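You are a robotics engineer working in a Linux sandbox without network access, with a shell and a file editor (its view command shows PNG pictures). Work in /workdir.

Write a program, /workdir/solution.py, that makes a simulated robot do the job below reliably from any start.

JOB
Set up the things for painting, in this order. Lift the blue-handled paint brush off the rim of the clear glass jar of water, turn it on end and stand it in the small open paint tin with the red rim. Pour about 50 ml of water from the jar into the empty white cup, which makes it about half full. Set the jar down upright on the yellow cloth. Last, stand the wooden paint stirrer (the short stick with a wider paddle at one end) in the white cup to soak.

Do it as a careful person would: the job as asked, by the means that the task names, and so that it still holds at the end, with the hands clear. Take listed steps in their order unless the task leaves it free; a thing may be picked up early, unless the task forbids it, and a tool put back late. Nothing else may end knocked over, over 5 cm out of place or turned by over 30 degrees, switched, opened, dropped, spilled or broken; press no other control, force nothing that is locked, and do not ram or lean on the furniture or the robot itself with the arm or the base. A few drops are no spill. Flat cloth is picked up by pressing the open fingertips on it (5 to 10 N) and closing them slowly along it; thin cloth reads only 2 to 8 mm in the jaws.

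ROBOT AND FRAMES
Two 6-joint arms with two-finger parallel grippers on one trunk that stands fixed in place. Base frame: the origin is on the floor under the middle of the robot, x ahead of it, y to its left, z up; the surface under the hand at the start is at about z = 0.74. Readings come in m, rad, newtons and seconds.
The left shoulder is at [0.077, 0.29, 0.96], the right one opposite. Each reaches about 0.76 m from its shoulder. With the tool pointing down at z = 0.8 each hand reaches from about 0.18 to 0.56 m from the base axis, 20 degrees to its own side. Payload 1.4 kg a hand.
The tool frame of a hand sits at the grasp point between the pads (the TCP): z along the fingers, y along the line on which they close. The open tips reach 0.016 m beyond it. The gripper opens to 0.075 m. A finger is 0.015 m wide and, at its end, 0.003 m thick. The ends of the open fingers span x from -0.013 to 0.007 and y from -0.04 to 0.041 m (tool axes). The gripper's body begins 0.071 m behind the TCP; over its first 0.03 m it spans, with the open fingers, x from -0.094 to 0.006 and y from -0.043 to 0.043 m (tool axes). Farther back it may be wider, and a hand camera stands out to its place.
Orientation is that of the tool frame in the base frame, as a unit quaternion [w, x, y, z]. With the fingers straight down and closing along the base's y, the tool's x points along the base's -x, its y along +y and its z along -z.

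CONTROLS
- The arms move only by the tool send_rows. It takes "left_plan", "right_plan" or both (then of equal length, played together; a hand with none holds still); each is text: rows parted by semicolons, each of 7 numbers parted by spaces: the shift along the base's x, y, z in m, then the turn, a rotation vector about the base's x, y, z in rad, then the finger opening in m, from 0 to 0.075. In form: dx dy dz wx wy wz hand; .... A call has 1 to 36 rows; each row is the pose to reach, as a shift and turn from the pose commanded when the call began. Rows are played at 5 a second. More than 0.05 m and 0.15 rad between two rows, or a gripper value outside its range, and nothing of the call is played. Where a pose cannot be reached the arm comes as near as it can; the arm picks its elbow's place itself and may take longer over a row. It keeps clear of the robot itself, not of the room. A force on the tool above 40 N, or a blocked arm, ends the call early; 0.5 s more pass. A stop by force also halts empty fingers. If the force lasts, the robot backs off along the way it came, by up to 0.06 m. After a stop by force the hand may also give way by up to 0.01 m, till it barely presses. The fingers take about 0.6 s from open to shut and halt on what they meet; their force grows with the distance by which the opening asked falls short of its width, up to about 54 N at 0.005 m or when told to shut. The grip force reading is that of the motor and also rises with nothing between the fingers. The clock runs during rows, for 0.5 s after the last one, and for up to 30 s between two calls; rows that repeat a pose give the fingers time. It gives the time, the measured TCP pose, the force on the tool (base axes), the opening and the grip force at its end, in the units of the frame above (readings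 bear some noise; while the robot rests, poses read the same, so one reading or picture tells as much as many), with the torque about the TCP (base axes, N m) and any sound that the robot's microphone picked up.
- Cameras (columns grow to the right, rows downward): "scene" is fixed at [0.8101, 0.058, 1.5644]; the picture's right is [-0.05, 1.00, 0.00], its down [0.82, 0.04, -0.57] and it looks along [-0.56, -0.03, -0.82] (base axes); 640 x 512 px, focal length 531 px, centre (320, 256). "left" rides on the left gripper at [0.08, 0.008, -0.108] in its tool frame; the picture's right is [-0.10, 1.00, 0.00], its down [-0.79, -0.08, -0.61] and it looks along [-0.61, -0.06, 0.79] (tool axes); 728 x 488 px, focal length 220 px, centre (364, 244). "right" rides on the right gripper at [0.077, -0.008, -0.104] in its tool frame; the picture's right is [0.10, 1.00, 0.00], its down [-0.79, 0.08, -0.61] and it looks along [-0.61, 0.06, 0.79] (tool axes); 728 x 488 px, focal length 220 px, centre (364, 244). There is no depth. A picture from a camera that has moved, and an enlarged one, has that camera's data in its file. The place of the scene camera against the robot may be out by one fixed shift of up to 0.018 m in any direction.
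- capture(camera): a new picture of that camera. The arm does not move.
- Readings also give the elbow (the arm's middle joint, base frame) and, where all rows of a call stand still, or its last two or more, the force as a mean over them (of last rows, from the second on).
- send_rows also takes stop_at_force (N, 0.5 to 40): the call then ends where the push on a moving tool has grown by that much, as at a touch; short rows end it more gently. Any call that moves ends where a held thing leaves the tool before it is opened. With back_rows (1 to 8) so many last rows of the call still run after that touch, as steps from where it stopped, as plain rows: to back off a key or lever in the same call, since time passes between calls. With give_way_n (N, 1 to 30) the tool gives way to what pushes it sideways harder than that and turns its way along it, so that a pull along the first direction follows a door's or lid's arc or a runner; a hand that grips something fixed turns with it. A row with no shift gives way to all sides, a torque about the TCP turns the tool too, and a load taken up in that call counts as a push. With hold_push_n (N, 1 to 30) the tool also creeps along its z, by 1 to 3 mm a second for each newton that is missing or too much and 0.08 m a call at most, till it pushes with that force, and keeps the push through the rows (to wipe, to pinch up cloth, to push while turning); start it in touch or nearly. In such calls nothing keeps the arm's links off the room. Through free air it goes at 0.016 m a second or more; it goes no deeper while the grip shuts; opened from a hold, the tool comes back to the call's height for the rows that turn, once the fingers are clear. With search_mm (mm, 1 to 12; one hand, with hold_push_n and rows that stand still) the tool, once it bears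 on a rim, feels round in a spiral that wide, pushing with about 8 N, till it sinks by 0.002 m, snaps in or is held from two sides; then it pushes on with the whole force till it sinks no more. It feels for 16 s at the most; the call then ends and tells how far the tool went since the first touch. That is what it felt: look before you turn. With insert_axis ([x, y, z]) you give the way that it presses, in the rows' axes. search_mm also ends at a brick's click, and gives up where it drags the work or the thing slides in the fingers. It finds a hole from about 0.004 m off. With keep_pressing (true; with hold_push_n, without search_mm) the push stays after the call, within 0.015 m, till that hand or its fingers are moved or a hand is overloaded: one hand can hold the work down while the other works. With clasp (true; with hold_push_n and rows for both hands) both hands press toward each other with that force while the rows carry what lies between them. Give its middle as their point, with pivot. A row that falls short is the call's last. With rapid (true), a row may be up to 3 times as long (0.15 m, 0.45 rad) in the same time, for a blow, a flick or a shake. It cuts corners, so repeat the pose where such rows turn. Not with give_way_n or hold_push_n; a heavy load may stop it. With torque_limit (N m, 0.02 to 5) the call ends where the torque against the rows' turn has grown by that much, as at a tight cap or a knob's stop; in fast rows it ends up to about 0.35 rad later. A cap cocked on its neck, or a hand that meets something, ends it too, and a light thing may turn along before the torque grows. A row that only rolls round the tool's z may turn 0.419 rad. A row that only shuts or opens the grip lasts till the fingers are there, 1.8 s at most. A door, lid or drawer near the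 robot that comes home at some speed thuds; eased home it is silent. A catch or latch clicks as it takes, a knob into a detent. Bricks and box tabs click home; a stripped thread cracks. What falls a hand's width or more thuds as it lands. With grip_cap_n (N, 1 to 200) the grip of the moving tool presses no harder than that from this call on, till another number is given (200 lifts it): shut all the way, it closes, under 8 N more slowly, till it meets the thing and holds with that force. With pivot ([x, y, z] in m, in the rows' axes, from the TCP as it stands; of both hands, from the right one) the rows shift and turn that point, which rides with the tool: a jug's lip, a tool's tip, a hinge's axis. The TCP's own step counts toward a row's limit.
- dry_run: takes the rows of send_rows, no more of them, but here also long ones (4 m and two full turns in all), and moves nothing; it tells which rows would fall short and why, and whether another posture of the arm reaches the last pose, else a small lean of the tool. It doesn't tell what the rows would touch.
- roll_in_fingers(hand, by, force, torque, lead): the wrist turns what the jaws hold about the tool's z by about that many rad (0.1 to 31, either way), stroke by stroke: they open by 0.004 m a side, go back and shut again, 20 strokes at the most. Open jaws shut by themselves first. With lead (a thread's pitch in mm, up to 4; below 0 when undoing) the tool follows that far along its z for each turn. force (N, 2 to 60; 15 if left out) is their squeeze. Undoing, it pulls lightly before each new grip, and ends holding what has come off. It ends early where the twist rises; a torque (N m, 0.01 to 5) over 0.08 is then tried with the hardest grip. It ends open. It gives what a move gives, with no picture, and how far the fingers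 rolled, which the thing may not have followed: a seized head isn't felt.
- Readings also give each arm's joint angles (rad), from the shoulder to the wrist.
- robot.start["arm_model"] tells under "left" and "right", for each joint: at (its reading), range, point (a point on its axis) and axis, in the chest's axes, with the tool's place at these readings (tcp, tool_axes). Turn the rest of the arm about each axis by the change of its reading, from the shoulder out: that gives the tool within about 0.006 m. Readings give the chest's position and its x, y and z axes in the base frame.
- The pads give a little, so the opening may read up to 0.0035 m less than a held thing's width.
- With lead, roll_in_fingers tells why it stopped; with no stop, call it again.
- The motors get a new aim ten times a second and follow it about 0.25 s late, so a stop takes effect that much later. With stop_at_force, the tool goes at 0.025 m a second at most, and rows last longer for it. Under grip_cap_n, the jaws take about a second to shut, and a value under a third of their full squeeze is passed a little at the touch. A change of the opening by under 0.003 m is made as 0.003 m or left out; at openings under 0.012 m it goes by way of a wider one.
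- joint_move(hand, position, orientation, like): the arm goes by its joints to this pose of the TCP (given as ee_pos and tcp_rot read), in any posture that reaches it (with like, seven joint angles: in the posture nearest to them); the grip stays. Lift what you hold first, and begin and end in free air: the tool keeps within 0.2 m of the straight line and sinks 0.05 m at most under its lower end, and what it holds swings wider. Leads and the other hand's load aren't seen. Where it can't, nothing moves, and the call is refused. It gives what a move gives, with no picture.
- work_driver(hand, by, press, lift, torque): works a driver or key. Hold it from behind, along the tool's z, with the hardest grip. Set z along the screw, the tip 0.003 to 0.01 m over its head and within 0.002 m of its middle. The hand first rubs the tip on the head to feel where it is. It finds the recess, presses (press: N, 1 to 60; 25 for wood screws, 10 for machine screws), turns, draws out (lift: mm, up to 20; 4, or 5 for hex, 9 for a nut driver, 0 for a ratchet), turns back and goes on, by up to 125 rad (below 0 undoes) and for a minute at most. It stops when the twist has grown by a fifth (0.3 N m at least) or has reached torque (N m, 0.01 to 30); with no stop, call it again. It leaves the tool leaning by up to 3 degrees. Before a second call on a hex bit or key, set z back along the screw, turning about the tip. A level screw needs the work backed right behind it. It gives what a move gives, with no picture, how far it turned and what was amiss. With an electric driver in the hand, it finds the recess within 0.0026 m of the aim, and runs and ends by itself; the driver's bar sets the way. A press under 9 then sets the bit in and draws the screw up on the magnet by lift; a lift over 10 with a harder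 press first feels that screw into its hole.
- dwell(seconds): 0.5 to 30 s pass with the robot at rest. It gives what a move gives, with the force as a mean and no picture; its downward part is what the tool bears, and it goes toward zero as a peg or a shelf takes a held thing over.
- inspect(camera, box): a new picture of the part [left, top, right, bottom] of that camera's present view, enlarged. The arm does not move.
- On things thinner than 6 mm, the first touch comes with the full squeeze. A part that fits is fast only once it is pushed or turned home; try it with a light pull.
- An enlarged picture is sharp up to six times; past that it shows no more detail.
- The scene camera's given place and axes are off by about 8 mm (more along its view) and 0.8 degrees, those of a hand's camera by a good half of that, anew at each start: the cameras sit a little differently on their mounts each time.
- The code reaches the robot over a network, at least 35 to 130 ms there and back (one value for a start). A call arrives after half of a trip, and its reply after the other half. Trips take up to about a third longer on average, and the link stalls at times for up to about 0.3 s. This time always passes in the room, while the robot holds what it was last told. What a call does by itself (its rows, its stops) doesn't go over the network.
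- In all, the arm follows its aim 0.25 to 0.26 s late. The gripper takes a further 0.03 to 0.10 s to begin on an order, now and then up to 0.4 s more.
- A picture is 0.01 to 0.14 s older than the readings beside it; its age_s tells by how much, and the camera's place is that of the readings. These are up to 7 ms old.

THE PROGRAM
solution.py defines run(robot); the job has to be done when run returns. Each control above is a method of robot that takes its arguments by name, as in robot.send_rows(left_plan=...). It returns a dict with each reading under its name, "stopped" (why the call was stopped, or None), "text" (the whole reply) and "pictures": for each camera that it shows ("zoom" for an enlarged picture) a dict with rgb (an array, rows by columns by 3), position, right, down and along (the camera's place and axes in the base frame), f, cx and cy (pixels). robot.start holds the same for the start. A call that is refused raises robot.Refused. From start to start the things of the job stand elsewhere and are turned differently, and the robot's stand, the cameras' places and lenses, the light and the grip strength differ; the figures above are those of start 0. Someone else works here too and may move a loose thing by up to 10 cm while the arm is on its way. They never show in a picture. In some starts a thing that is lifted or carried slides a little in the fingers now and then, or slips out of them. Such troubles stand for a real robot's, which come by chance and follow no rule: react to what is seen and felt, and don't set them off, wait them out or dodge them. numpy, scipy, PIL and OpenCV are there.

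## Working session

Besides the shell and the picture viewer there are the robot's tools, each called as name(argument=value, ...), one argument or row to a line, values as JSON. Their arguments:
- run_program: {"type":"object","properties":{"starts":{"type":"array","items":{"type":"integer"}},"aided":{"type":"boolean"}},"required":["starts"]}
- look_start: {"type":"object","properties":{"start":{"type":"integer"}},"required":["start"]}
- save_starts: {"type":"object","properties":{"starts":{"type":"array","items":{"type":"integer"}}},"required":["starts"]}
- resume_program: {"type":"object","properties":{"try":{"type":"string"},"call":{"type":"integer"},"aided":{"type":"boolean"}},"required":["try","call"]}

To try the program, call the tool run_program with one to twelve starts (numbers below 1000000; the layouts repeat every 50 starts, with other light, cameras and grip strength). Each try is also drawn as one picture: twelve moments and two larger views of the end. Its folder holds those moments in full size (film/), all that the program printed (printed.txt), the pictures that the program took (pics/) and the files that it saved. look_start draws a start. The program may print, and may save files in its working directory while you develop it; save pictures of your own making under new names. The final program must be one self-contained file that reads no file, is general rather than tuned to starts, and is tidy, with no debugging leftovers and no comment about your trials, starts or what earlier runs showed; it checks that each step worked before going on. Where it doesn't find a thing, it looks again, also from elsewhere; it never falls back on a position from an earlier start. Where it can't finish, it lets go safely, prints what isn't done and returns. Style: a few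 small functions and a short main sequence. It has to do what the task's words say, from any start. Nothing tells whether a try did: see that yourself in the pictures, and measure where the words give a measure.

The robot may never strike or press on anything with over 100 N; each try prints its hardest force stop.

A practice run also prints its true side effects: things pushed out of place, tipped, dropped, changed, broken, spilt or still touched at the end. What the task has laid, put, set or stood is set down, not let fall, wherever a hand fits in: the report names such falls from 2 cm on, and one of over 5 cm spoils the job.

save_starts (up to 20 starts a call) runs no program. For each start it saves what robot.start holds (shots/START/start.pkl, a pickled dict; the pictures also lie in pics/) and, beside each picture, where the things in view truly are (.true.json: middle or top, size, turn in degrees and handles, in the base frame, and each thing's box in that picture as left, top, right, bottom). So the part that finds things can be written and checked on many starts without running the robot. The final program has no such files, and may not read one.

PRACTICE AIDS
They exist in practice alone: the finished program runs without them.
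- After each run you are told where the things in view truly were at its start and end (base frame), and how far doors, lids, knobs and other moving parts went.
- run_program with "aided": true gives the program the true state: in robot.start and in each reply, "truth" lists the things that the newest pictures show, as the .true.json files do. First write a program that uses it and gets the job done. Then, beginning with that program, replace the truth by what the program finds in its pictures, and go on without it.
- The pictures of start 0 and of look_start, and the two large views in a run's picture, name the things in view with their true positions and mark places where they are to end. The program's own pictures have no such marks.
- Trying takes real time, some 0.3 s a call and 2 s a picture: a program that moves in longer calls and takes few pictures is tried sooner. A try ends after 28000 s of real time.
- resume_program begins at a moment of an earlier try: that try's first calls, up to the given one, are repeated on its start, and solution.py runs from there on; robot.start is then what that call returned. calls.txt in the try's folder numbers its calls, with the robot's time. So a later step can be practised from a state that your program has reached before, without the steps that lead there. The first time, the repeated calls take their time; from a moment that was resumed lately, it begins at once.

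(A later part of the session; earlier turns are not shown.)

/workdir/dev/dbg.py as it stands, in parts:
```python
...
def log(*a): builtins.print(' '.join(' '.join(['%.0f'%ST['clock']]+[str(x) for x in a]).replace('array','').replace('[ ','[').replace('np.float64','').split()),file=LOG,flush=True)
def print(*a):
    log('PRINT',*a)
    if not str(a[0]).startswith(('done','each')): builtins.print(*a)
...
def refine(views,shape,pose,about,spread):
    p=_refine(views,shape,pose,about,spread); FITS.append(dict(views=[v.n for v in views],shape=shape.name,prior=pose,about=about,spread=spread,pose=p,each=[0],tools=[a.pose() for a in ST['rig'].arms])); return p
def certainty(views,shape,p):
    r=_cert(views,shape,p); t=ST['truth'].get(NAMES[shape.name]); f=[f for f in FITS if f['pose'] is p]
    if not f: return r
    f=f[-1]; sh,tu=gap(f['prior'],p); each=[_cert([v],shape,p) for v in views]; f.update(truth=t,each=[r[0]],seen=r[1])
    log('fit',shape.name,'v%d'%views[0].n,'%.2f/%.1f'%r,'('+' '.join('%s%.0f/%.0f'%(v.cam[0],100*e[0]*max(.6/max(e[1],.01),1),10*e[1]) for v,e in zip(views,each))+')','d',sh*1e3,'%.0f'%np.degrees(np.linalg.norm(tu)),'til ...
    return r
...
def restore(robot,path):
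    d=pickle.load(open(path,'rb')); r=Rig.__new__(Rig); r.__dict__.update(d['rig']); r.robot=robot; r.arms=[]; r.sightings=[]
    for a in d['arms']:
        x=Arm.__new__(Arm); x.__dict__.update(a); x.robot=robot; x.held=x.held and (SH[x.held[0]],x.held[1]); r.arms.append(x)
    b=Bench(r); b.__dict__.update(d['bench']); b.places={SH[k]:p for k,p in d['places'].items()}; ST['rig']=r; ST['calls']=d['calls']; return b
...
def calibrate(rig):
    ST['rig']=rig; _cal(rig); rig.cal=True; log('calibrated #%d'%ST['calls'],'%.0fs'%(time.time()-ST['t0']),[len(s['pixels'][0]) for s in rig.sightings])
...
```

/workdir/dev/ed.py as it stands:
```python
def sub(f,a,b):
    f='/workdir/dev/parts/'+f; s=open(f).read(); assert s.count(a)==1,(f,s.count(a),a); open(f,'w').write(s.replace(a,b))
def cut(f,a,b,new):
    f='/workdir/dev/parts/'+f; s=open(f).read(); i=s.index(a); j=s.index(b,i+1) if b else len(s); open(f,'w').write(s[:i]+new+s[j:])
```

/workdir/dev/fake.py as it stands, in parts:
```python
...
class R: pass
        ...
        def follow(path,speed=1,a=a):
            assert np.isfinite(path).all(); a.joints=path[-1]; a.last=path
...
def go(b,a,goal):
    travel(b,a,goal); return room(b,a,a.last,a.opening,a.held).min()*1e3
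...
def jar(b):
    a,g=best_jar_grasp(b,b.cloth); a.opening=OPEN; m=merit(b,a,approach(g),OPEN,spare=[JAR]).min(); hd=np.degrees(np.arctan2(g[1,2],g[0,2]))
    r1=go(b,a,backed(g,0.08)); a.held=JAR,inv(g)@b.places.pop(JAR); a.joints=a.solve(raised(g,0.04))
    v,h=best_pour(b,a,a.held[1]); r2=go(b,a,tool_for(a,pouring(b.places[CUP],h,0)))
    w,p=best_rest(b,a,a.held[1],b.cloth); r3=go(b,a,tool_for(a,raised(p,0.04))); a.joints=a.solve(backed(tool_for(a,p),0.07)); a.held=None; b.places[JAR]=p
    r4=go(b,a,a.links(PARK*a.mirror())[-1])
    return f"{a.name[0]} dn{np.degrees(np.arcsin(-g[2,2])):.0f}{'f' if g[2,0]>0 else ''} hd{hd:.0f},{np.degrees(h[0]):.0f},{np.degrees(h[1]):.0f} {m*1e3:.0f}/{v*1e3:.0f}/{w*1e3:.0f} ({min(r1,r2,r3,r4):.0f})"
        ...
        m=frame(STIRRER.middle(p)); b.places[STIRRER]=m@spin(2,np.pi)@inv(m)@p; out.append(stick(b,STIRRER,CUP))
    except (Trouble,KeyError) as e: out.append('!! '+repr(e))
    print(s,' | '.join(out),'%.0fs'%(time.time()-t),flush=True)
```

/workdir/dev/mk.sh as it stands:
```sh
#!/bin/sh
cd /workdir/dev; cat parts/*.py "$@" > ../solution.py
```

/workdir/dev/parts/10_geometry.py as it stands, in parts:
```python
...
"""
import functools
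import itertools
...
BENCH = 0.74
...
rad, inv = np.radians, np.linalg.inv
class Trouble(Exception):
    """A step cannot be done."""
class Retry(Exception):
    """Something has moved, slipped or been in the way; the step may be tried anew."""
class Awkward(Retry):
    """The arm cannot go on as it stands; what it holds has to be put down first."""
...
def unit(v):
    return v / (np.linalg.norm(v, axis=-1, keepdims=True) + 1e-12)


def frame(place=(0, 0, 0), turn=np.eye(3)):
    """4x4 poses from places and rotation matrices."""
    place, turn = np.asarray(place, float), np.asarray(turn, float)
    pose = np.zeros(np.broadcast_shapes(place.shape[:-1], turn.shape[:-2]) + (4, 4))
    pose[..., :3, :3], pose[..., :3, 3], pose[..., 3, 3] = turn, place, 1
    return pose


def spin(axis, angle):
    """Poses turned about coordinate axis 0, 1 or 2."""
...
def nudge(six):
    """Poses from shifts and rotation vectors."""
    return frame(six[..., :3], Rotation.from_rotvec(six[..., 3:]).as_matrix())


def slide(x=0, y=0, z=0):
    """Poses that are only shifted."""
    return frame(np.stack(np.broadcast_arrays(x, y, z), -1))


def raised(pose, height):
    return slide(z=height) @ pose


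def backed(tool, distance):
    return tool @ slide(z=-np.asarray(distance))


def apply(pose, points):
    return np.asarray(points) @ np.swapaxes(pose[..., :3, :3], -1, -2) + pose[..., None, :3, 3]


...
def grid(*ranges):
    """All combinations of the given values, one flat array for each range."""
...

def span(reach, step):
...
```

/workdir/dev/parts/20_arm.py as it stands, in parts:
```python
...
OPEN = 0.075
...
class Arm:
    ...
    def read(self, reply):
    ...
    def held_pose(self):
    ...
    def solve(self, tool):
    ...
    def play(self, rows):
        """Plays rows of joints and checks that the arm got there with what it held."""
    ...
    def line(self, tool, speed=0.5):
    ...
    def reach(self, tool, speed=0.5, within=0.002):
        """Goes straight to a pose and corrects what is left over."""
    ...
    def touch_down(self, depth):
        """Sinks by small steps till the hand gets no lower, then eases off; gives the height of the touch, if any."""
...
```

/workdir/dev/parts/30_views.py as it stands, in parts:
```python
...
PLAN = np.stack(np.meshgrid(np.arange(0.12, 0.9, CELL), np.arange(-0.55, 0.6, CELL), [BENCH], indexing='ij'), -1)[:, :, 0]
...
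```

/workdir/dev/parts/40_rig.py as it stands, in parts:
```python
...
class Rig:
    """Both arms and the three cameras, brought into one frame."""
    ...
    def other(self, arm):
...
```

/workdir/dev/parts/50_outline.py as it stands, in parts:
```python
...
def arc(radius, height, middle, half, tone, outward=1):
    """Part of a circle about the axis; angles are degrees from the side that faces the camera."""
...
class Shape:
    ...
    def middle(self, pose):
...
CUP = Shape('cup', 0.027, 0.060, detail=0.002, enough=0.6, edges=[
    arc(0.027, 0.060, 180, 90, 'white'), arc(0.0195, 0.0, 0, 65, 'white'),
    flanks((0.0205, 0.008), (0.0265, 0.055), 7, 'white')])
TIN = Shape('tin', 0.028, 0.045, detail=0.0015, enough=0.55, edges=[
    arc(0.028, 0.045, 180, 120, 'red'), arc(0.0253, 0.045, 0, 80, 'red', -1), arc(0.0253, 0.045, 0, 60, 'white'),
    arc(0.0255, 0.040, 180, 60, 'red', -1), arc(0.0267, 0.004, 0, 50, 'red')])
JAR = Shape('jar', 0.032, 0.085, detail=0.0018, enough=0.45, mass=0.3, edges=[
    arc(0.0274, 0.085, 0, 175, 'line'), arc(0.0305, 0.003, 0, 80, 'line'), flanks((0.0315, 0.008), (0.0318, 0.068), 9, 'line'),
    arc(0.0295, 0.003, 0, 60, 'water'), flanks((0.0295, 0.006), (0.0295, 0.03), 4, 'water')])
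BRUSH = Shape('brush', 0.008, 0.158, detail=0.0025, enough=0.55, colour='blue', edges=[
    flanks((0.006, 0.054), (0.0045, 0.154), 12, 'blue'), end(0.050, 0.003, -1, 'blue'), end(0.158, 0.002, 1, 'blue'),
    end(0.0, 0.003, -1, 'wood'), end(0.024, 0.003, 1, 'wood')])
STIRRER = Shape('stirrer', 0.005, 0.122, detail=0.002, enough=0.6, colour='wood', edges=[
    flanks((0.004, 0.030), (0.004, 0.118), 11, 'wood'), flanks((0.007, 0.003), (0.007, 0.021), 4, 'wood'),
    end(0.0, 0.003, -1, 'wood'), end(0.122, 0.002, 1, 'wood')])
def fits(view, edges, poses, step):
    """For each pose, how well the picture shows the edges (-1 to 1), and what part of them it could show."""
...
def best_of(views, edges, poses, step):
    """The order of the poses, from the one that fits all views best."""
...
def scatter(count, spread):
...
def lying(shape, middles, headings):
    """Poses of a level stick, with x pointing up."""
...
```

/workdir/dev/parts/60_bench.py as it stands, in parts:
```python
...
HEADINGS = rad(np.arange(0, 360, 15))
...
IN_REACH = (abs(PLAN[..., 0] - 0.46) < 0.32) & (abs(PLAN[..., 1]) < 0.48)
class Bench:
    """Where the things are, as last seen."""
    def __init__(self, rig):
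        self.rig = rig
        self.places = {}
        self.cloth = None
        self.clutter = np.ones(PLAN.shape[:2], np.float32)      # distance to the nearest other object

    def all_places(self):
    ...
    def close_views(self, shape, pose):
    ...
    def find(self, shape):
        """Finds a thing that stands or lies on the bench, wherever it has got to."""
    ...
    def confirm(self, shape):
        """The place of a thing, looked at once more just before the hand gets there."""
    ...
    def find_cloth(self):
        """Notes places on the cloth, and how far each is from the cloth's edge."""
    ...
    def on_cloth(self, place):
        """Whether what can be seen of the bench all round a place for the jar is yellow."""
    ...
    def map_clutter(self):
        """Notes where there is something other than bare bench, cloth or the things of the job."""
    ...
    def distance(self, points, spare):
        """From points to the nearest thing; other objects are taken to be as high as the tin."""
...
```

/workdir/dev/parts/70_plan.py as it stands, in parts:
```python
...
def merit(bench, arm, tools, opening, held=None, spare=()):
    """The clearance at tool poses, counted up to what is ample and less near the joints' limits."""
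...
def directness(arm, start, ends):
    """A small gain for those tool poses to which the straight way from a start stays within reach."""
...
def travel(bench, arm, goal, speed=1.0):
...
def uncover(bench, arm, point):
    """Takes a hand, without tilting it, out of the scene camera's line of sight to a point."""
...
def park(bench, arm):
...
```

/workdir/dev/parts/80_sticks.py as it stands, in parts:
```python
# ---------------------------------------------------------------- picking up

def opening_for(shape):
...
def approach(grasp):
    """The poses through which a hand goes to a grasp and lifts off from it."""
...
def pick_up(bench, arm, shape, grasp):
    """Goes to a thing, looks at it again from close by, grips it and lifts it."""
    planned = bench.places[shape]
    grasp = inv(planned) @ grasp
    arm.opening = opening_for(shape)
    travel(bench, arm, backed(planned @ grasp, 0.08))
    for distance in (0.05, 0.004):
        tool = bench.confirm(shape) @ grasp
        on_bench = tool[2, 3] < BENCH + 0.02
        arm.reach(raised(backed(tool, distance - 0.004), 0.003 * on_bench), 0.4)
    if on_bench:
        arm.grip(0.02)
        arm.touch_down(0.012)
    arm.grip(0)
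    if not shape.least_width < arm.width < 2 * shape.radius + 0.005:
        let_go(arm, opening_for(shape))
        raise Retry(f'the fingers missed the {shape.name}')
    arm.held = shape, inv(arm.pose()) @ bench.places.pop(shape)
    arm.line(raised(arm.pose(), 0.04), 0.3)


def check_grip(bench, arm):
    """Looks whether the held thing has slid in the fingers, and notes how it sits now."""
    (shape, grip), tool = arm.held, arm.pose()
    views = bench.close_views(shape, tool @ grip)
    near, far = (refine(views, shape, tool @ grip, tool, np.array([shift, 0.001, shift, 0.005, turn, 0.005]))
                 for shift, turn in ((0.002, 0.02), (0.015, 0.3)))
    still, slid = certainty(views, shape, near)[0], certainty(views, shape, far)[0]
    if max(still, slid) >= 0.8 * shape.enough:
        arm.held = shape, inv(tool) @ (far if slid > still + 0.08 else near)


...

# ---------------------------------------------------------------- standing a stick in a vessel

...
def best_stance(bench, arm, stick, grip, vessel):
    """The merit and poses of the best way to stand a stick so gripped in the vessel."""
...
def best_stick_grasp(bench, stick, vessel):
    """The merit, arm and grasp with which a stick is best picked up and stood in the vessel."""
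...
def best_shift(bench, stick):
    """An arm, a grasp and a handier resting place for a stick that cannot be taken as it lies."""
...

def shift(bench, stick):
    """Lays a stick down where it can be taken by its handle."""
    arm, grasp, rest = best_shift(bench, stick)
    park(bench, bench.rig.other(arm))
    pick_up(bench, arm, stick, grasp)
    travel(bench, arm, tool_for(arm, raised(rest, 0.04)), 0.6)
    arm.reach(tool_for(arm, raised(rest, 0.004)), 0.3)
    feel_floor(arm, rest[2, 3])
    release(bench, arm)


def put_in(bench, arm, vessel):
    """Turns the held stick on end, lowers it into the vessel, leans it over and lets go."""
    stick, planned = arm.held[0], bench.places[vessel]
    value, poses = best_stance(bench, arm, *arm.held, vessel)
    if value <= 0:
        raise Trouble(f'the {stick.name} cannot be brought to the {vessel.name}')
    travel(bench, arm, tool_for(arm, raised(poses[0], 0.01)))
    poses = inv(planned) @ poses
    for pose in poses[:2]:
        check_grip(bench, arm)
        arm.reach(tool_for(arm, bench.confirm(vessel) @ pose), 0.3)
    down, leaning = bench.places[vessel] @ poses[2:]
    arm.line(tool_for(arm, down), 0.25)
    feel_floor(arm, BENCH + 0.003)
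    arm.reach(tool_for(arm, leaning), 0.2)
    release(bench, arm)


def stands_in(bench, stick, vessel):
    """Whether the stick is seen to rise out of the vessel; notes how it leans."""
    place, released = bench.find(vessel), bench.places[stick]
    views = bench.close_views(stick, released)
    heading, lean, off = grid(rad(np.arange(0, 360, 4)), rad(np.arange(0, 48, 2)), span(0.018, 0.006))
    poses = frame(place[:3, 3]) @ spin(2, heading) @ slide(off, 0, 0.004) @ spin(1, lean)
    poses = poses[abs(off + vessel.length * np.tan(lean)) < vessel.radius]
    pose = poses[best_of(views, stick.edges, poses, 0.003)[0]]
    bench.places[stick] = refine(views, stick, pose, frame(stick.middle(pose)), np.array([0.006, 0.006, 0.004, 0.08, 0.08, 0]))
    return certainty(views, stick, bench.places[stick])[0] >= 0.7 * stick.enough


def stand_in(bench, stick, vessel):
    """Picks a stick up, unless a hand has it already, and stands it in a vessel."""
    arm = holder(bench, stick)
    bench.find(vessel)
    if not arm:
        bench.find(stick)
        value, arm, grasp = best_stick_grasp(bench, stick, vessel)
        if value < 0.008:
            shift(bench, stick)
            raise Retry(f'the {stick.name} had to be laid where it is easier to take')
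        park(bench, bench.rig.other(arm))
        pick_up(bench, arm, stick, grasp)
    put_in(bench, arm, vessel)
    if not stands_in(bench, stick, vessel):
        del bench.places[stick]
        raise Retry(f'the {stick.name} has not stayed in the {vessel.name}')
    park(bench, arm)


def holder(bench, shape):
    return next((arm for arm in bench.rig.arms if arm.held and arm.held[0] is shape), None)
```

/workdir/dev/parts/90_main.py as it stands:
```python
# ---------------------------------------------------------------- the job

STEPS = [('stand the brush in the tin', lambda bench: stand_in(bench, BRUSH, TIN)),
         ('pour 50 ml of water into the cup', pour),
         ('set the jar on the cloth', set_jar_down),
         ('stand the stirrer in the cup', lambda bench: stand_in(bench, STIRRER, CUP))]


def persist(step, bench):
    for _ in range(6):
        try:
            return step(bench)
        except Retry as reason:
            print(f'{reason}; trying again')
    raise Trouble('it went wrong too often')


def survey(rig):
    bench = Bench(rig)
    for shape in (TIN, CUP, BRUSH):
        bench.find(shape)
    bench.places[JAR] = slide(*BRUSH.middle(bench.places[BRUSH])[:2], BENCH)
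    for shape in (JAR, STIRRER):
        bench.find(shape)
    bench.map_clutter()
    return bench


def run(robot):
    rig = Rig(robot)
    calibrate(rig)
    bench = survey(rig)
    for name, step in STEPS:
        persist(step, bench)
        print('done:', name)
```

```bash
cd /workdir/dev && python - <<'E'
from ed import *
sub('80_sticks.py',"# ---------------------------------------------------------------- picking up","# ---------------------------------------------------------------- picking up and putting down")
cut('80_sticks.py','def check_grip(','# ---------------------------------------------------------------- standing a stick','''def holder(bench, shape):
    return next((arm for arm in bench.rig.arms if arm.held and arm.held[0] is shape), None)


def check_grip(bench, arm):
    """Looks whether the held thing has slid in the fingers, and notes how it sits now."""
    (shape, grip), tool = arm.held, arm.pose()
    views = bench.close_views(shape, tool @ grip)
    near, far = (refine(views, shape, tool @ grip, tool, np.array([shift, 0.001, shift, 0.005, turn, 0.005]))
                 for shift, turn in ((0.002, 0.02), (0.015, 0.3)))
    still, slid = certainty(views, shape, near)[0], certainty(views, shape, far)[0]
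    if max(still, slid) >= 0.8 * shape.enough:
        arm.held = shape, inv(tool) @ (far if slid > still + 0.08 else near)


def tool_for(arm, pose):
    """Where the tool must be to bring the held thing to a pose."""
    return pose @ inv(arm.held[1])


def feel_floor(arm, floor):
    """Lowers the held thing till it is borne, which tells how far below the hand its foot is."""
    touched = arm.touch_down(0.03)
    if not touched:
        raise Retry(f'there is nothing under the {arm.held[0].name}')
    tool = raised(arm.pose(), touched - arm.pose()[2, 3])
    pose = tool @ arm.held[1]
    arm.held = arm.held[0], inv(tool) @ raised(pose, floor - pose[2, 3])


def release(bench, arm):
    shape = arm.held[0]
    bench.places[shape] = arm.held_pose()
    let_go(arm, opening_for(shape))


def let_go(arm, opening):
    """Opens the fingers and draws them back."""
    if arm.held:
        arm.grip(min(arm.width + 0.008, opening))
    arm.held = None
    arm.grip(opening)
    arm.line(backed(arm.pose(), 0.07), 0.4)


def hover(bench, arm, rest):
    travel(bench, arm, tool_for(arm, raised(rest, 0.04)), 0.6)
    check_grip(bench, arm)


def set_down(bench, arm, rest):
    """Puts the held thing down from where it hovers."""
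    arm.reach(tool_for(arm, raised(rest, 0.008)), 0.3)
    feel_floor(arm, rest[2, 3])
    release(bench, arm)


def best_rest(bench, arm, held, start, spots, against):
    """The merit and pose of the best of these spots for a thing so held, coming from the tool pose start."""
    shape, grip = held
    which, heading = grid(np.argsort(against)[:40], HEADINGS)
    rests = lying(shape, spots[which] + 0.006 * Z, heading) if shape.colour else frame(spots[which]) @ spin(2, heading)
    tools = raised(rests, 0.012 * bool(shape.colour)) @ inv(grip)
    values = np.minimum(merit(bench, arm, approach(tools), opening_for(shape), spare=[shape]).min(1),
                        bench.distance(apply(rests, shape.skin), [shape]).min(1))
    ranks = values + (values > 0) * (directness(arm, start, tools) - against[which] * (values > 0.009))
    return values[ranks.argmax()], rests[ranks.argmax()]


def put_aside(bench, arm):
    """Puts the held thing down on a free part of the bench near the hand."""
    spots = PLAN[::25, ::25][IN_REACH[::25, ::25] & (PLAN[::25, ::25, 0] > 0.3)]
    spots = spots[bench.distance(spots, []) > 0.06]
    against = 0.03 * np.linalg.norm((spots - arm.pose()[:3, 3])[:, :2], axis=1)
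    value, rest = best_rest(bench, arm, arm.held, arm.pose(), spots, against)
    if value <= 0:
        raise Trouble(f'there is no room to put the {arm.held[0].name} down')
    hover(bench, arm, rest)
    set_down(bench, arm, rest)


''')
cut('80_sticks.py','def shift(','def stands_in(','''def shift(bench, stick):
    """Lays a stick down where it can be taken by its handle."""
    arm, grasp, rest = best_shift(bench, stick)
    pick_up(bench, arm, stick, grasp)
    hover(bench, arm, rest)
    set_down(bench, arm, rest)


def put_in(bench, arm, vessel):
    """Turns the held stick on end, lowers it into the vessel, leans it over and lets go."""
    stick, planned = arm.held[0], bench.places[vessel]
    value, poses = best_stance(bench, arm, *arm.held, vessel)
    if value <= 0:
        raise Awkward(f'the {stick.name} cannot be brought to the {vessel.name}')
    travel(bench, arm, tool_for(arm, raised(poses[0], 0.01)))
    poses = inv(planned) @ poses
    for pose in poses[:2]:
        check_grip(bench, arm)
        arm.reach(tool_for(arm, bench.confirm(vessel) @ pose), 0.3)
    down, leaning = bench.places[vessel] @ poses[2:]
    arm.line(tool_for(arm, down), 0.25)
    feel_floor(arm, BENCH + 0.003)
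    arm.reach(tool_for(arm, leaning), 0.2)
    release(bench, arm)
    park(bench, arm)


''')
cut('80_sticks.py','def stands_in(',None,'''def stands_in(bench, stick, vessel):
    """Whether the stick is seen to rise out of the vessel; if so, notes how it leans."""
    place = frame(bench.find(vessel)[:3, 3])
    views = bench.views(stick, place[:3, 3] + stick.length / 2 * Z, 0.1 + stick.length)
    heading, lean, off = grid(rad(np.arange(0, 360, 4)), rad(np.arange(0, 48, 2)), span(0.018, 0.006))
    poses = place @ spin(2, heading) @ slide(off, 0, 0.004) @ spin(1, lean)
    poses = poses[abs(off + vessel.length * np.tan(lean)) < vessel.radius]
    pose = poses[best_of(views, stick.edges, poses, 0.003)[0]]
    pose = refine(views, stick, pose, frame(stick.middle(pose)), np.array([0.006, 0.006, 0.004, 0.08, 0.08, 0]))
    stands = certainty(views, stick, pose)[0] >= 0.7 * stick.enough
    if stands:
        bench.places[stick] = pose
    return stands


def take_stick(bench, stick, vessel):
    """Picks a stick up so that it can be stood in the vessel, and tells with which arm."""
    bench.find(stick)
    value, arm, grasp = best_stick_grasp(bench, stick, vessel)
    if value < 0.008:
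        shift(bench, stick)
        raise Retry(f'the {stick.name} had to be laid where it is easier to take')
    pick_up(bench, arm, stick, grasp)
    return arm


def stand_in(bench, stick, vessel):
    """Stands a stick in a vessel, from wherever it is."""
    arm = holder(bench, stick)
    if not arm and stick not in bench.places and stands_in(bench, stick, vessel):
        return
    bench.find(vessel)
    put_in(bench, arm or take_stick(bench, stick, vessel), vessel)
    if not stands_in(bench, stick, vessel):
        del bench.places[stick]
        raise Retry(f'the {stick.name} has not stayed in the {vessel.name}')


''')
sub('80_sticks.py','''    arm.opening = opening_for(shape)
    travel(''','''    park(bench, bench.rig.other(arm))
    arm.opening = opening_for(shape)
    travel(''')
open('parts/85_jar.py','w').write('''# ---------------------------------------------------------------- the water

BORE, LIP, JAR_FLOOR = 0.0295, 0.0265, 0.003
WANTED, TOO_LITTLE = 50, 41         # millilitres
CLING, WEIR = 7, 0.34               # ml that stand above the lip at rest; ml/s for each further ml ** 1.5
POUR_RATE, ROW = rad(7), 0.2        # rad/s; seconds


def gauge(bench, pose):
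    """From each camera, the millilitres in the upright jar by the ring of the surface, and how far to trust that."""
    heights, readings = np.arange(0.02, 0.072, 0.00025), []
    for view in bench.close_views(JAR, pose):
        near = nudge(scatter(3000, [0.005] * 3 + [0] * 3)) @ pose
        seen = frame(near[best_of([view], JAR.edges, near, 0.001)[:10], :3, 3].mean(0), pose[:3, :3])
        scores = fits(view, [arc(BORE, 0, 0, 175, 'line')], frame(apply(seen, np.outer(heights, Z))), 0.0008)[0]
        flat = 1 - unit(view.eye - JAR.middle(pose))[2] ** 2
        readings.append((1e6 * np.pi * BORE ** 2 * (heights[scores.argmax()] - JAR_FLOOR), max(scores.max(), 0) * flat))
    print('each gauge', np.array(readings).ravel() * np.tile([1, 100], len(readings)))
    return readings


def middle_reading(readings):
    values, trust = np.transpose(sorted(readings))
    return np.interp(trust.sum() / 2, np.cumsum(trust) - trust / 2, values)


def cup_bore(height):
    return 0.0183 + height / 8


def water_in_cup(bench):
    """The millilitres in the cup, by the water line on its far wall; None if no line is seen."""
    place = bench.places[CUP]
    view = bench.close_views(CUP, place)[0]
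    pose = refine([view], CUP, place, place, np.array([0.006, 0.006, 0, 0, 0, 0]))
    heights = np.arange(0.012, 0.052, 0.00025)
    scores = [fits(view, [arc(cup_bore(height), height, 180, 45, 'line')], pose[None], 0.001)[0, 0] for height in heights]
    print('each cup level %.1f score %.2f v%d' % (heights[np.argmax(scores)] * 1e3, max(scores), view.n))
    if max(scores) > 0.55:
        return 1e6 * np.pi * 8 / 3 * (cup_bore(heights[np.argmax(scores)]) ** 3 - cup_bore(0) ** 3)
    return None


def capacity(tilts):
    """The millilitres that fit into the jar at these tilts."""
    across, height = grid(span(BORE, 0.0005), np.arange(JAR_FLOOR, JAR.length, 0.0005) + 0.00025)
    chord = 2 * np.sqrt(np.maximum(np.interp(height, [0.07, 0.082], [BORE, LIP]) ** 2 - across ** 2, 0))
    below = (height - JAR.length) * np.cos(tilts[:, None]) < (across - LIP) * np.sin(tilts[:, None])
    return 1e6 * 0.0005 ** 2 * (below @ chord)


def stroke(water, portion):
    """The tilts, row by row, that pour a portion in one steady go; a trickle would run down the glass."""
    tilts = rad(np.arange(0, 95, 0.5))
    holds = capacity(tilts) + CLING
    first = tilts[np.argmax(holds < water)] - rad(8)
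    for last in tilts[tilts > first + rad(10)]:
        rows = np.r_[np.arange(last, first, -POUR_RATE * ROW)[::-1], np.linspace(last, first - rad(5), 8)]
        left = water
        for hold in np.interp(np.arange(0, len(rows), 0.1), np.arange(len(rows)), np.interp(rows, tilts, holds)):
            left -= 0.1 * ROW * WEIR * max(left - hold, 0) ** 1.5
        if water - left > portion - 1:
            break
    return rows


# ---------------------------------------------------------------- the jar

TILTS = rad([0, 20, 40, 60, 80])
LIP_AHEAD = 0.01        # of the cup's middle, as a weak stream curls back under the lip


def pouring(cup, way, tilt):
    """Poses of the jar with its lip over the cup, just high enough to clear the cup's rim.

    The way is the heading of the pour, and how far the jar is turned about itself from it.
    """
    height = (0.011 + (CUP.radius + LIP_AHEAD) * np.cos(tilt)) / np.sin(np.maximum(tilt, 0.01))
    return (frame(cup[:3, 3]) @ spin(2, way[0]) @ slide(LIP_AHEAD, 0, CUP.length + np.minimum(height, JAR.length + 0.015))
            @ spin(1, tilt) @ slide(-0.028, 0, -JAR.length) @ spin(2, way[1]))


def central(values):
    """Merits by heading, with a slight gain for having good neighbours."""
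    return values + 0.1 * (values > 0) * np.minimum(np.roll(values, 1, 0), np.roll(values, -1, 0)).clip(0)


def best_pour(bench, arm, grip, start):
    """The merit of the best way to pour with the jar so gripped, coming from the tool pose start, and that way."""
    way = np.array(grid(HEADINGS, rad(span(90, 30))))
    tools = pouring(bench.places[CUP], way[..., None], TILTS) @ inv(grip)
    values = np.minimum(merit(bench, arm, tools, 2 * JAR.radius, spare=[JAR]),
                        merit(bench, arm, tools, 2 * JAR.radius, (JAR, grip), spare=[JAR, CUP])).min(1)
    ranks = central(values.reshape(len(HEADINGS), -1)).ravel()
    ranks += (values > 0) * (directness(arm, start, tools[:, 0]) + 0.003 * (np.pi / 2 - abs(way[1])))
    return values[ranks.argmax()], way[:, ranks.argmax()]


def best_on_cloth(bench, arm, grip, start):
    spots, insets = bench.cloth
    return best_rest(bench, arm, (JAR, grip), start, spots, 0.15 * (insets.max() - insets))


def best_jar_grasp(bench):
    """The arm and grasp with which the jar is best poured from, if that is yet to do, and set on the cloth."""
    place, options = frame(bench.places[JAR][:3, 3]), []
    for arm, down, flip in itertools.product(bench.rig.arms, rad([31, 37, 45, 55]), (0, np.pi)):
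        grasp = slide(z=0.048) @ spin(1, np.pi / 2 + down) @ spin(2, flip) @ slide(0.003, 0, 0)
        values = central(merit(bench, arm, approach(place @ spin(2, HEADINGS) @ grasp), OPEN, spare=[JAR]).min(1))
        for heading in HEADINGS[(values > 0) & (values >= np.roll(values, 1)) & (values > np.roll(values, -1))]:
            stages, tools = [values[HEADINGS == heading][0]], [place @ spin(2, heading) @ grasp]
            if bench.poured < TOO_LITTLE:
                value, way = best_pour(bench, arm, inv(grasp), tools[-1])
                stages, tools = stages + [value], tools + [pouring(bench.places[CUP], way, 0) @ grasp]
            value, rest = best_on_cloth(bench, arm, inv(grasp), tools[-1])
            stages, tools = stages + [value], tools + [rest @ grasp]
            direct = min(directness(arm, *pair) for pair in zip(tools, tools[1:]))
            if min(stages) > 0:
                options.append((min(stages) + 0.1 * sum(stages) + direct - 0.002 * down * flip, arm, heading, grasp))
    if not options:
        raise Trouble('no hand can take the jar to the cup and the cloth')
    _, arm, heading, grasp = max(options, key=lambda option: option[0])
    bench.places[JAR] = place @ spin(2, heading)
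    return arm, bench.places[JAR] @ grasp


def take_jar(bench):
    """The arm that holds the jar, after picking it up if need be."""
    arm = holder(bench, JAR)
    if not arm:
        bench.readings += gauge(bench, bench.find(JAR))
        bench.find_cloth()
        arm, grasp = best_jar_grasp(bench)
        pick_up(bench, arm, JAR, grasp)
    return arm


def pour_portion(bench, arm, portion):
    """Takes the jar to the cup, pours from it and rights it again; tells what was in it before."""
    value, way = best_pour(bench, arm, arm.held[1], arm.pose())
    if value <= 0:
        raise Awkward('the jar cannot be tipped over the cup')

    def joints(tilts):
        return arm.solve(tool_for(arm, pouring(bench.places[CUP], way, tilts)))

    travel(bench, arm, tool_for(arm, pouring(bench.confirm(CUP), way, 0)), 0.6)
    bench.confirm(CUP)
    check_grip(bench, arm)
    water = middle_reading(bench.readings + gauge(bench, arm.held_pose()))
    tilts = stroke(water, portion)
    print('each stroke water %.1f tilts %.1f %.1f rows %d' % (water, *np.degrees([tilts[0], tilts.max()]), len(tilts)))
    try:
        arm.follow(joints(np.linspace(0, tilts[0], 25)), 0.5)
        bench.confirm(CUP)
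        check_grip(bench, arm)
        bench.readings = []
        arm.play(joints(tilts))
        bench.rig.robot.dwell(seconds=2)
    finally:
        if arm.held:
            arm.follow(joints(np.linspace(np.arccos(arm.held_pose()[2, 2]), 0, 25)), 0.5)
    return water


def pour(bench):
    """Pours into the cup, and adds to it if that gave too little."""
    bench.find(CUP)
    arm = take_jar(bench)
    for _ in range(3):
        before = pour_portion(bench, arm, WANTED - bench.poured)
        uncover(bench, arm, CUP.middle(bench.places[CUP]))
        bench.readings = gauge(bench, arm.held_pose())
        cup = water_in_cup(bench)
        print('cup', cup, 'jar', before, before - middle_reading(bench.readings))
        bench.poured = cup or bench.poured + before - middle_reading(bench.readings)
        if bench.poured >= TOO_LITTLE:
            return
    raise Trouble(f'only {bench.poured:.0f} ml have got into the cup')


def set_jar_down(bench):
    """Sets the jar on the cloth."""
    arm = take_jar(bench)
    bench.find_cloth()
    value, rest = best_on_cloth(bench, arm, arm.held[1], arm.pose())
    if value <= 0:
        raise Awkward('the jar cannot be brought to the cloth')
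    hover(bench, arm, rest)
    if not bench.on_cloth(rest):
        raise Retry('the cloth is not where it was')
    set_down(bench, arm, rest)
    park(bench, arm)
    if not bench.on_cloth(bench.find(JAR)):
        raise Retry('the jar is not well on the cloth')


''')
sub('60_bench.py',"        self.cloth = None\n","        self.cloth = None\n        self.readings, self.poured = [], 0      # of the water in the jar; millilitres in the cup\n")
open('parts/90_main.py','w').write('''# ---------------------------------------------------------------- the job

STEPS = [('stand the brush in the tin', lambda bench: stand_in(bench, BRUSH, TIN)),
         ('pour 50 ml of water into the cup', pour),
         ('set the jar on the cloth', set_jar_down),
         ('stand the stirrer in the cup', lambda bench: stand_in(bench, STIRRER, CUP))]


def survey(rig):
    bench = Bench(rig)
    for shape in (TIN, CUP, BRUSH):
        bench.find(shape)
    bench.places[JAR] = slide(*BRUSH.middle(bench.places[BRUSH])[:2], BENCH)
    for shape in (JAR, STIRRER):
        bench.find(shape)
    bench.map_clutter()
    return bench


def free_hands(bench):
    """Puts down whatever is held and takes both hands out of the way."""
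    for arm in bench.rig.arms:
        if arm.held:
            put_aside(bench, arm)
        park(bench, arm)


def persist(step, bench):
    """Does a step, and takes it up anew where something has moved or slipped."""
    awkward = False
    for _ in range(8):
        try:
            if awkward:
                free_hands(bench)
            return step(bench)
        except (Retry, bench.rig.robot.Refused) as reason:
            print(f'{reason}; trying again')
            awkward = isinstance(reason, Awkward)
    raise Trouble('it went wrong too often')


def run(robot):
    bench, left = None, list(STEPS)
    try:
        rig = Rig(robot)
        calibrate(rig)
        bench = survey(rig)
        while left:
            persist(left[0][1], bench)
            print('done:', left.pop(0)[0])
        for stick, vessel in ((BRUSH, TIN), (STIRRER, CUP)):
            if not stands_in(bench, stick, vessel):
                raise Trouble(f'the {stick.name} no longer stands in the {vessel.name}')
    except (Trouble, Retry, robot.Refused) as reason:
        print(f'stopping: {reason}', *(f'not done: {name}' for name, _ in left), sep='\\n')
        if bench:
            with contextlib.suppress(Trouble):
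                persist(free_hands, bench)
''')
sub('10_geometry.py','import functools','import contextlib\nimport functools')
s=open('fake.py').read()
s=s.replace("best_jar_grasp(b,b.cloth)","best_jar_grasp(b)").replace("best_pour(b,a,a.held[1])","best_pour(b,a,a.held[1],a.pose())").replace("best_rest(b,a,a.held[1],b.cloth)","best_on_cloth(b,a,a.held[1],a.pose())").replace("except (Trouble,KeyError)","except (Trouble,Retry,KeyError)")
open('fake.py','w').write(s)
s=open('dbg.py').read()
s=s.replace("def print(*a):","def print(*a,**k):")
open('dbg.py','w').write(s)
E
python - <<'E'
exec(open('/workdir/dev/lib.py').read())
for w,p in ((130,50),(110,50),(150,50),(90,10)): r=stroke(w,p); print(w,p,len(r),np.degrees(r[[0,r.argmax()]]))
E
(OMP_NUM_THREADS=1 python fake.py 'range(0,20)' > a.txt 2>&1 & OMP_NUM_THREADS=1 python fake.py 'range(20,40)' > b.txt 2>&1; wait); cat a.txt b.txt | cut -d'|' -f2 | paste - - 
```

```text
130 50 25 [47.1 69.5]
110 50 25 [52.6 75. ]
150 50 26 [40.7 64.5]
90 10 18 [56.4 69. ]
 r dn37 hd30,330,0 25/25/25 (13) 	 r dn37 hd90,120,0 19/23/25 (13) 
 r dn55 hd90,315,0 25/24/25 (13) 	 r dn45 hd-15,120,0 25/25/20 (13) 
 r dn37 hd45,315,0 25/25/15 (13) 	 r dn45 hd75,315,0 22/25/25 (13) 
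 r dn37 hd-15,315,0 21/22/25 (13) 	 r dn37 hd45,90,0 25/25/25 (13) 
 l dn31 hd-15,45,0 13/15/13 (13) 	 r dn37 hd45,315,0 25/25/15 (13) 
 r dn37 hd45,315,0 25/25/25 (13) 	 r dn37 hd45,315,0 25/25/25 (13) 
 r dn45 hd-15,120,0 25/25/20 (13) 	 l dn45 hd-75,45,-30 25/10/25 (13) 
 r dn37 hd45,300,0 25/25/25 (13) 	 l dn45 hd30,240,30 25/10/25 (13) 
 r dn37 hd75,120,0 19/11/16 (13) 	 r dn37 hd45,300,0 25/25/25 (13) 
 r dn37 hd45,315,0 25/25/25 (13) 	 l dn37 hd-90,240,0 25/19/25 (13) 
 r dn55 hd105,315,0 25/25/25 (13) 	 r dn55 hd45,120,0 25/25/25 (13) 
 r dn37 hd60,75,0 25/25/25 (13) 	 l dn37 hd-30,45,0 25/18/25 (13) 
 r dn55 hd120,120,0 25/25/25 (13) 	 r dn37 hd30,315,0 25/23/15 (13) 
 r dn37 hd60,105,0 21/20/25 (13) 	 r dn37 hd90,330,0 25/25/15 (13) 
 r dn37 hd45,315,0 25/25/25 (13) 	 r dn31 hd30,300,0 13/8/13 (13) 
 r dn37 hd45,105,0 25/22/15 (13) 	 l dn37 hd-75,30,0 25/25/25 (13) 
 r dn37 hd45,315,0 25/25/25 (13) 	 r dn37 hd45,120,0 25/24/15 (13) 
 l dn45 hd30,240,30 25/10/25 (13) 	 r dn37 hd15,105,0 25/20/15 (13) 
 r dn55 hd45,315,0 25/25/25 (13) 	 r dn31 hd45,105,-30 13/8/13 (13) 
 r dn37 hd30,315,0 25/23/25 (13) 	 r dn45 hd105,315,0 22/22/20 (13) 
```

```bash
cd /workdir/dev && grep -c '!!' a.txt b.txt; cat > x_pour.py <<'E'


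def experiment(robot):
    b=restore(robot,'/workdir/runs/011_start8/ck161.pkl')
    persist(pour,b); persist(set_jar_down,b)
E
./mk.sh dbg.py x_pour.py; python -m pyflakes ../solution.py 2>&1 | head
```

```text
a.txt:0
b.txt:0
python3.13: No module named pyflakes
```

resume_program(
  try="011_start8",
  call=161,
  aided=true,
)

```text
start 8: the program ran to its end; ended at 298 s after 62 calls; force stops 0; side effects: none; picture: runs/018_start8/film.png
truly, at the start (base frame, m): paint brush middle [0.456, 0.121, 0.83], turned -90.0 degrees; paint pot middle [0.393, 0.256, 0.763], turned -140.0 degrees; water jar middle [0.455, 0.12, 0.782], turned -90.0 degrees; mixing cup middle [0.459, 0.035, 0.77], turned 131.0 degrees; yellow duster middle [0.673, 0.156, 0.74], its own corners [[0.573, 0.26, 0.741], [0.567, 0.062, 0.741], [0.766, 0.056, 0.742], [0.772, 0.253, 0.741]], 100% lying open; paint stirrer middle [0.373, -0.167, 0.744], turned -19.0 degrees; model skip middle [0.58, 0.005, 0.763], turned 0.0 degrees; spare wheel middle [0.57, -0.245, 0.751], turned -90.0 degrees
truly, at the end (base frame, m): paint brush middle [0.404, 0.277, 0.823], turned -117.0 degrees; paint pot middle [0.393, 0.256, 0.763], turned -140.0 degrees; water jar middle [0.649, 0.167, 0.783], turned 15.0 degrees; mixing cup middle [0.459, 0.035, 0.77], turned 131.0 degrees; yellow duster middle [0.673, 0.156, 0.74], its own corners [[0.573, 0.26, 0.741], [0.567, 0.062, 0.741], [0.766, 0.056, 0.742], [0.772, 0.253, 0.741]], 100% lying open; paint stirrer middle [0.373, -0.167, 0.744], turned -19.0 degrees; near cab door middle [0.275, -0.545, 0.899], turned to 0.0 degrees (shut 0.0, open 80.0); far cab door middle [0.449, -0.545, 0.899], turned to 0.0 degrees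 (shut 0.0, open 80.0); model truck middle [0.362, -0.757, 0.885], turned -90.0 degrees; truck front wheels middle [0.362, -0.565, 0.783], turned to -0.0 degrees (shut 0.0, open 360.0)
truly, parts that move: near cab door turns from 0 (shut) to 80 (open) degrees: 0 at the start, 0 to 0 on the way, 0 at the end; far cab door turns from 0 (shut) to 80 (open) degrees: 0 at the start, 0 to 0 on the way, 0 at the end; truck front wheels turns from 0 (shut) to 360 (open) degrees: -0 at the start, -0 to -0 on the way, -0 at the end
cup 47.137812867976216 jar 131.53668003419392 50.11844061785493
```

```bash
cd /workdir/dev && cut -c1-170 ../runs/018_start8/log.txt
```

```text
0 fit cup v0 0.88/2.1 (s88/10 l79/1 r92/10) d [-0.1 -0.4 0. ] 0 tilt 0 err [-2.2 2.8 0. ] 0 0.74
0 fit cup v3 0.88/2.1 (s88/10 l79/1 r93/10) d [-0.1 -0. 0. ] 0 tilt 0 err [-2.3 2.8 0. ] 0 0.74
233 travel #168 ('left', ([-22.4, 53.4, 54.9, 75.4, 38.4, 95.9])) (10s)
233 fit cup v6 0.85/1.9 (s88/5 l83/5 r84/8) d [0.6 0.5 0. ] 0 tilt 0 err [-1.7 3.3 0. ] 0 0.74
233 fit jar v9 0.68/2.0 (s69/4 l67/8 r71/8) d [-1.2 -1.5 1. ] 0 tilt 1 err [-4.5 2.2 0.4] 1 0.816
233 fit jar v9 0.66/2.0 (s69/4 l65/8 r67/8) d [-2.3 -2.9 1.3] 1 tilt 1 err [-5.5 1. 0.7] 1 0.816
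233 PRINT each gauge [115.5 14.6 131.2 55. 132.6 34.7]
233 PRINT each stroke water 131.5 tilts 47.1 69.5 rows 25
242 fit cup v15 0.87/1.4 (s93/4 l0/0 r77/10) d [0.1 -0.5 0. ] 0 tilt 0 err [-1.6 2.8 0. ] 0 0.74
242 fit jar v18 0.78/1.9 (s70/7 l84/7 r76/5) d [0.2 0.5 0.2] 1 tilt 44 err [-5.8 1.7 -0.8] 45 0.782
242 fit jar v18 0.78/1.9 (s71/7 l84/7 r75/5) d [0.2 0.7 0.5] 1 tilt 44 err [-5.7 1.8 -0.7] 45 0.782
261 PRINT each gauge [90.2 29.3 80. 60.5 82. 45.9]
261 PRINT each cup level 35.5 score 0.81 v24
261 PRINT cup 47.137812867976216 jar 131.53668003419392 50.11844061785493
261 CHECKPOINT step 194
261 persist #194 None (257s)
275 travel #199 ('left', ([-12.8, 60.9, 51.7, 33.2, -4.9, -13.8])) (29s)
275 fit jar v30 0.70/1.7 (s62/5 l77/8 r51/5) d [-0.3 0.8 0.3] 0 tilt 2 err [-2.3 3.6 0.2] 2 0.778
275 fit jar v30 0.69/1.7 (s61/5 l77/8 r48/5) d [-0.1 0.2 0.3] 0 tilt 1 err [-2.3 3.4 0.1] 2 0.778
275 PRINT each cloth 24 0
282 reach #208 ('left', ([0. , 0.1, 0.1]), 'w63.7', ([-3.5, 1.7, -3.1])) (11s)
287 touch_down #213 ((-0.0), ([646.5, 172.4, 740.3]), ([-0.3, -1.1, -3. ])) (21s)
288 grip #214 w71.7 (4s)
290 grip #215 w74.6 (2s)
297 fit jar v36 0.56/2.9 (s55/10 l71/9 r47/10) d [-0.4 -2.9 0. ] 0 tilt 1 err [-3.3 2.6 -0.5] 0 0.74
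297 PRINT each cloth 24 0
297 CHECKPOINT step 223
297 persist #223 None (115s)
297 end 376s
```

```bash
cd /workdir/dev && ./mk.sh dbg.py
```

```text
(no output)
```

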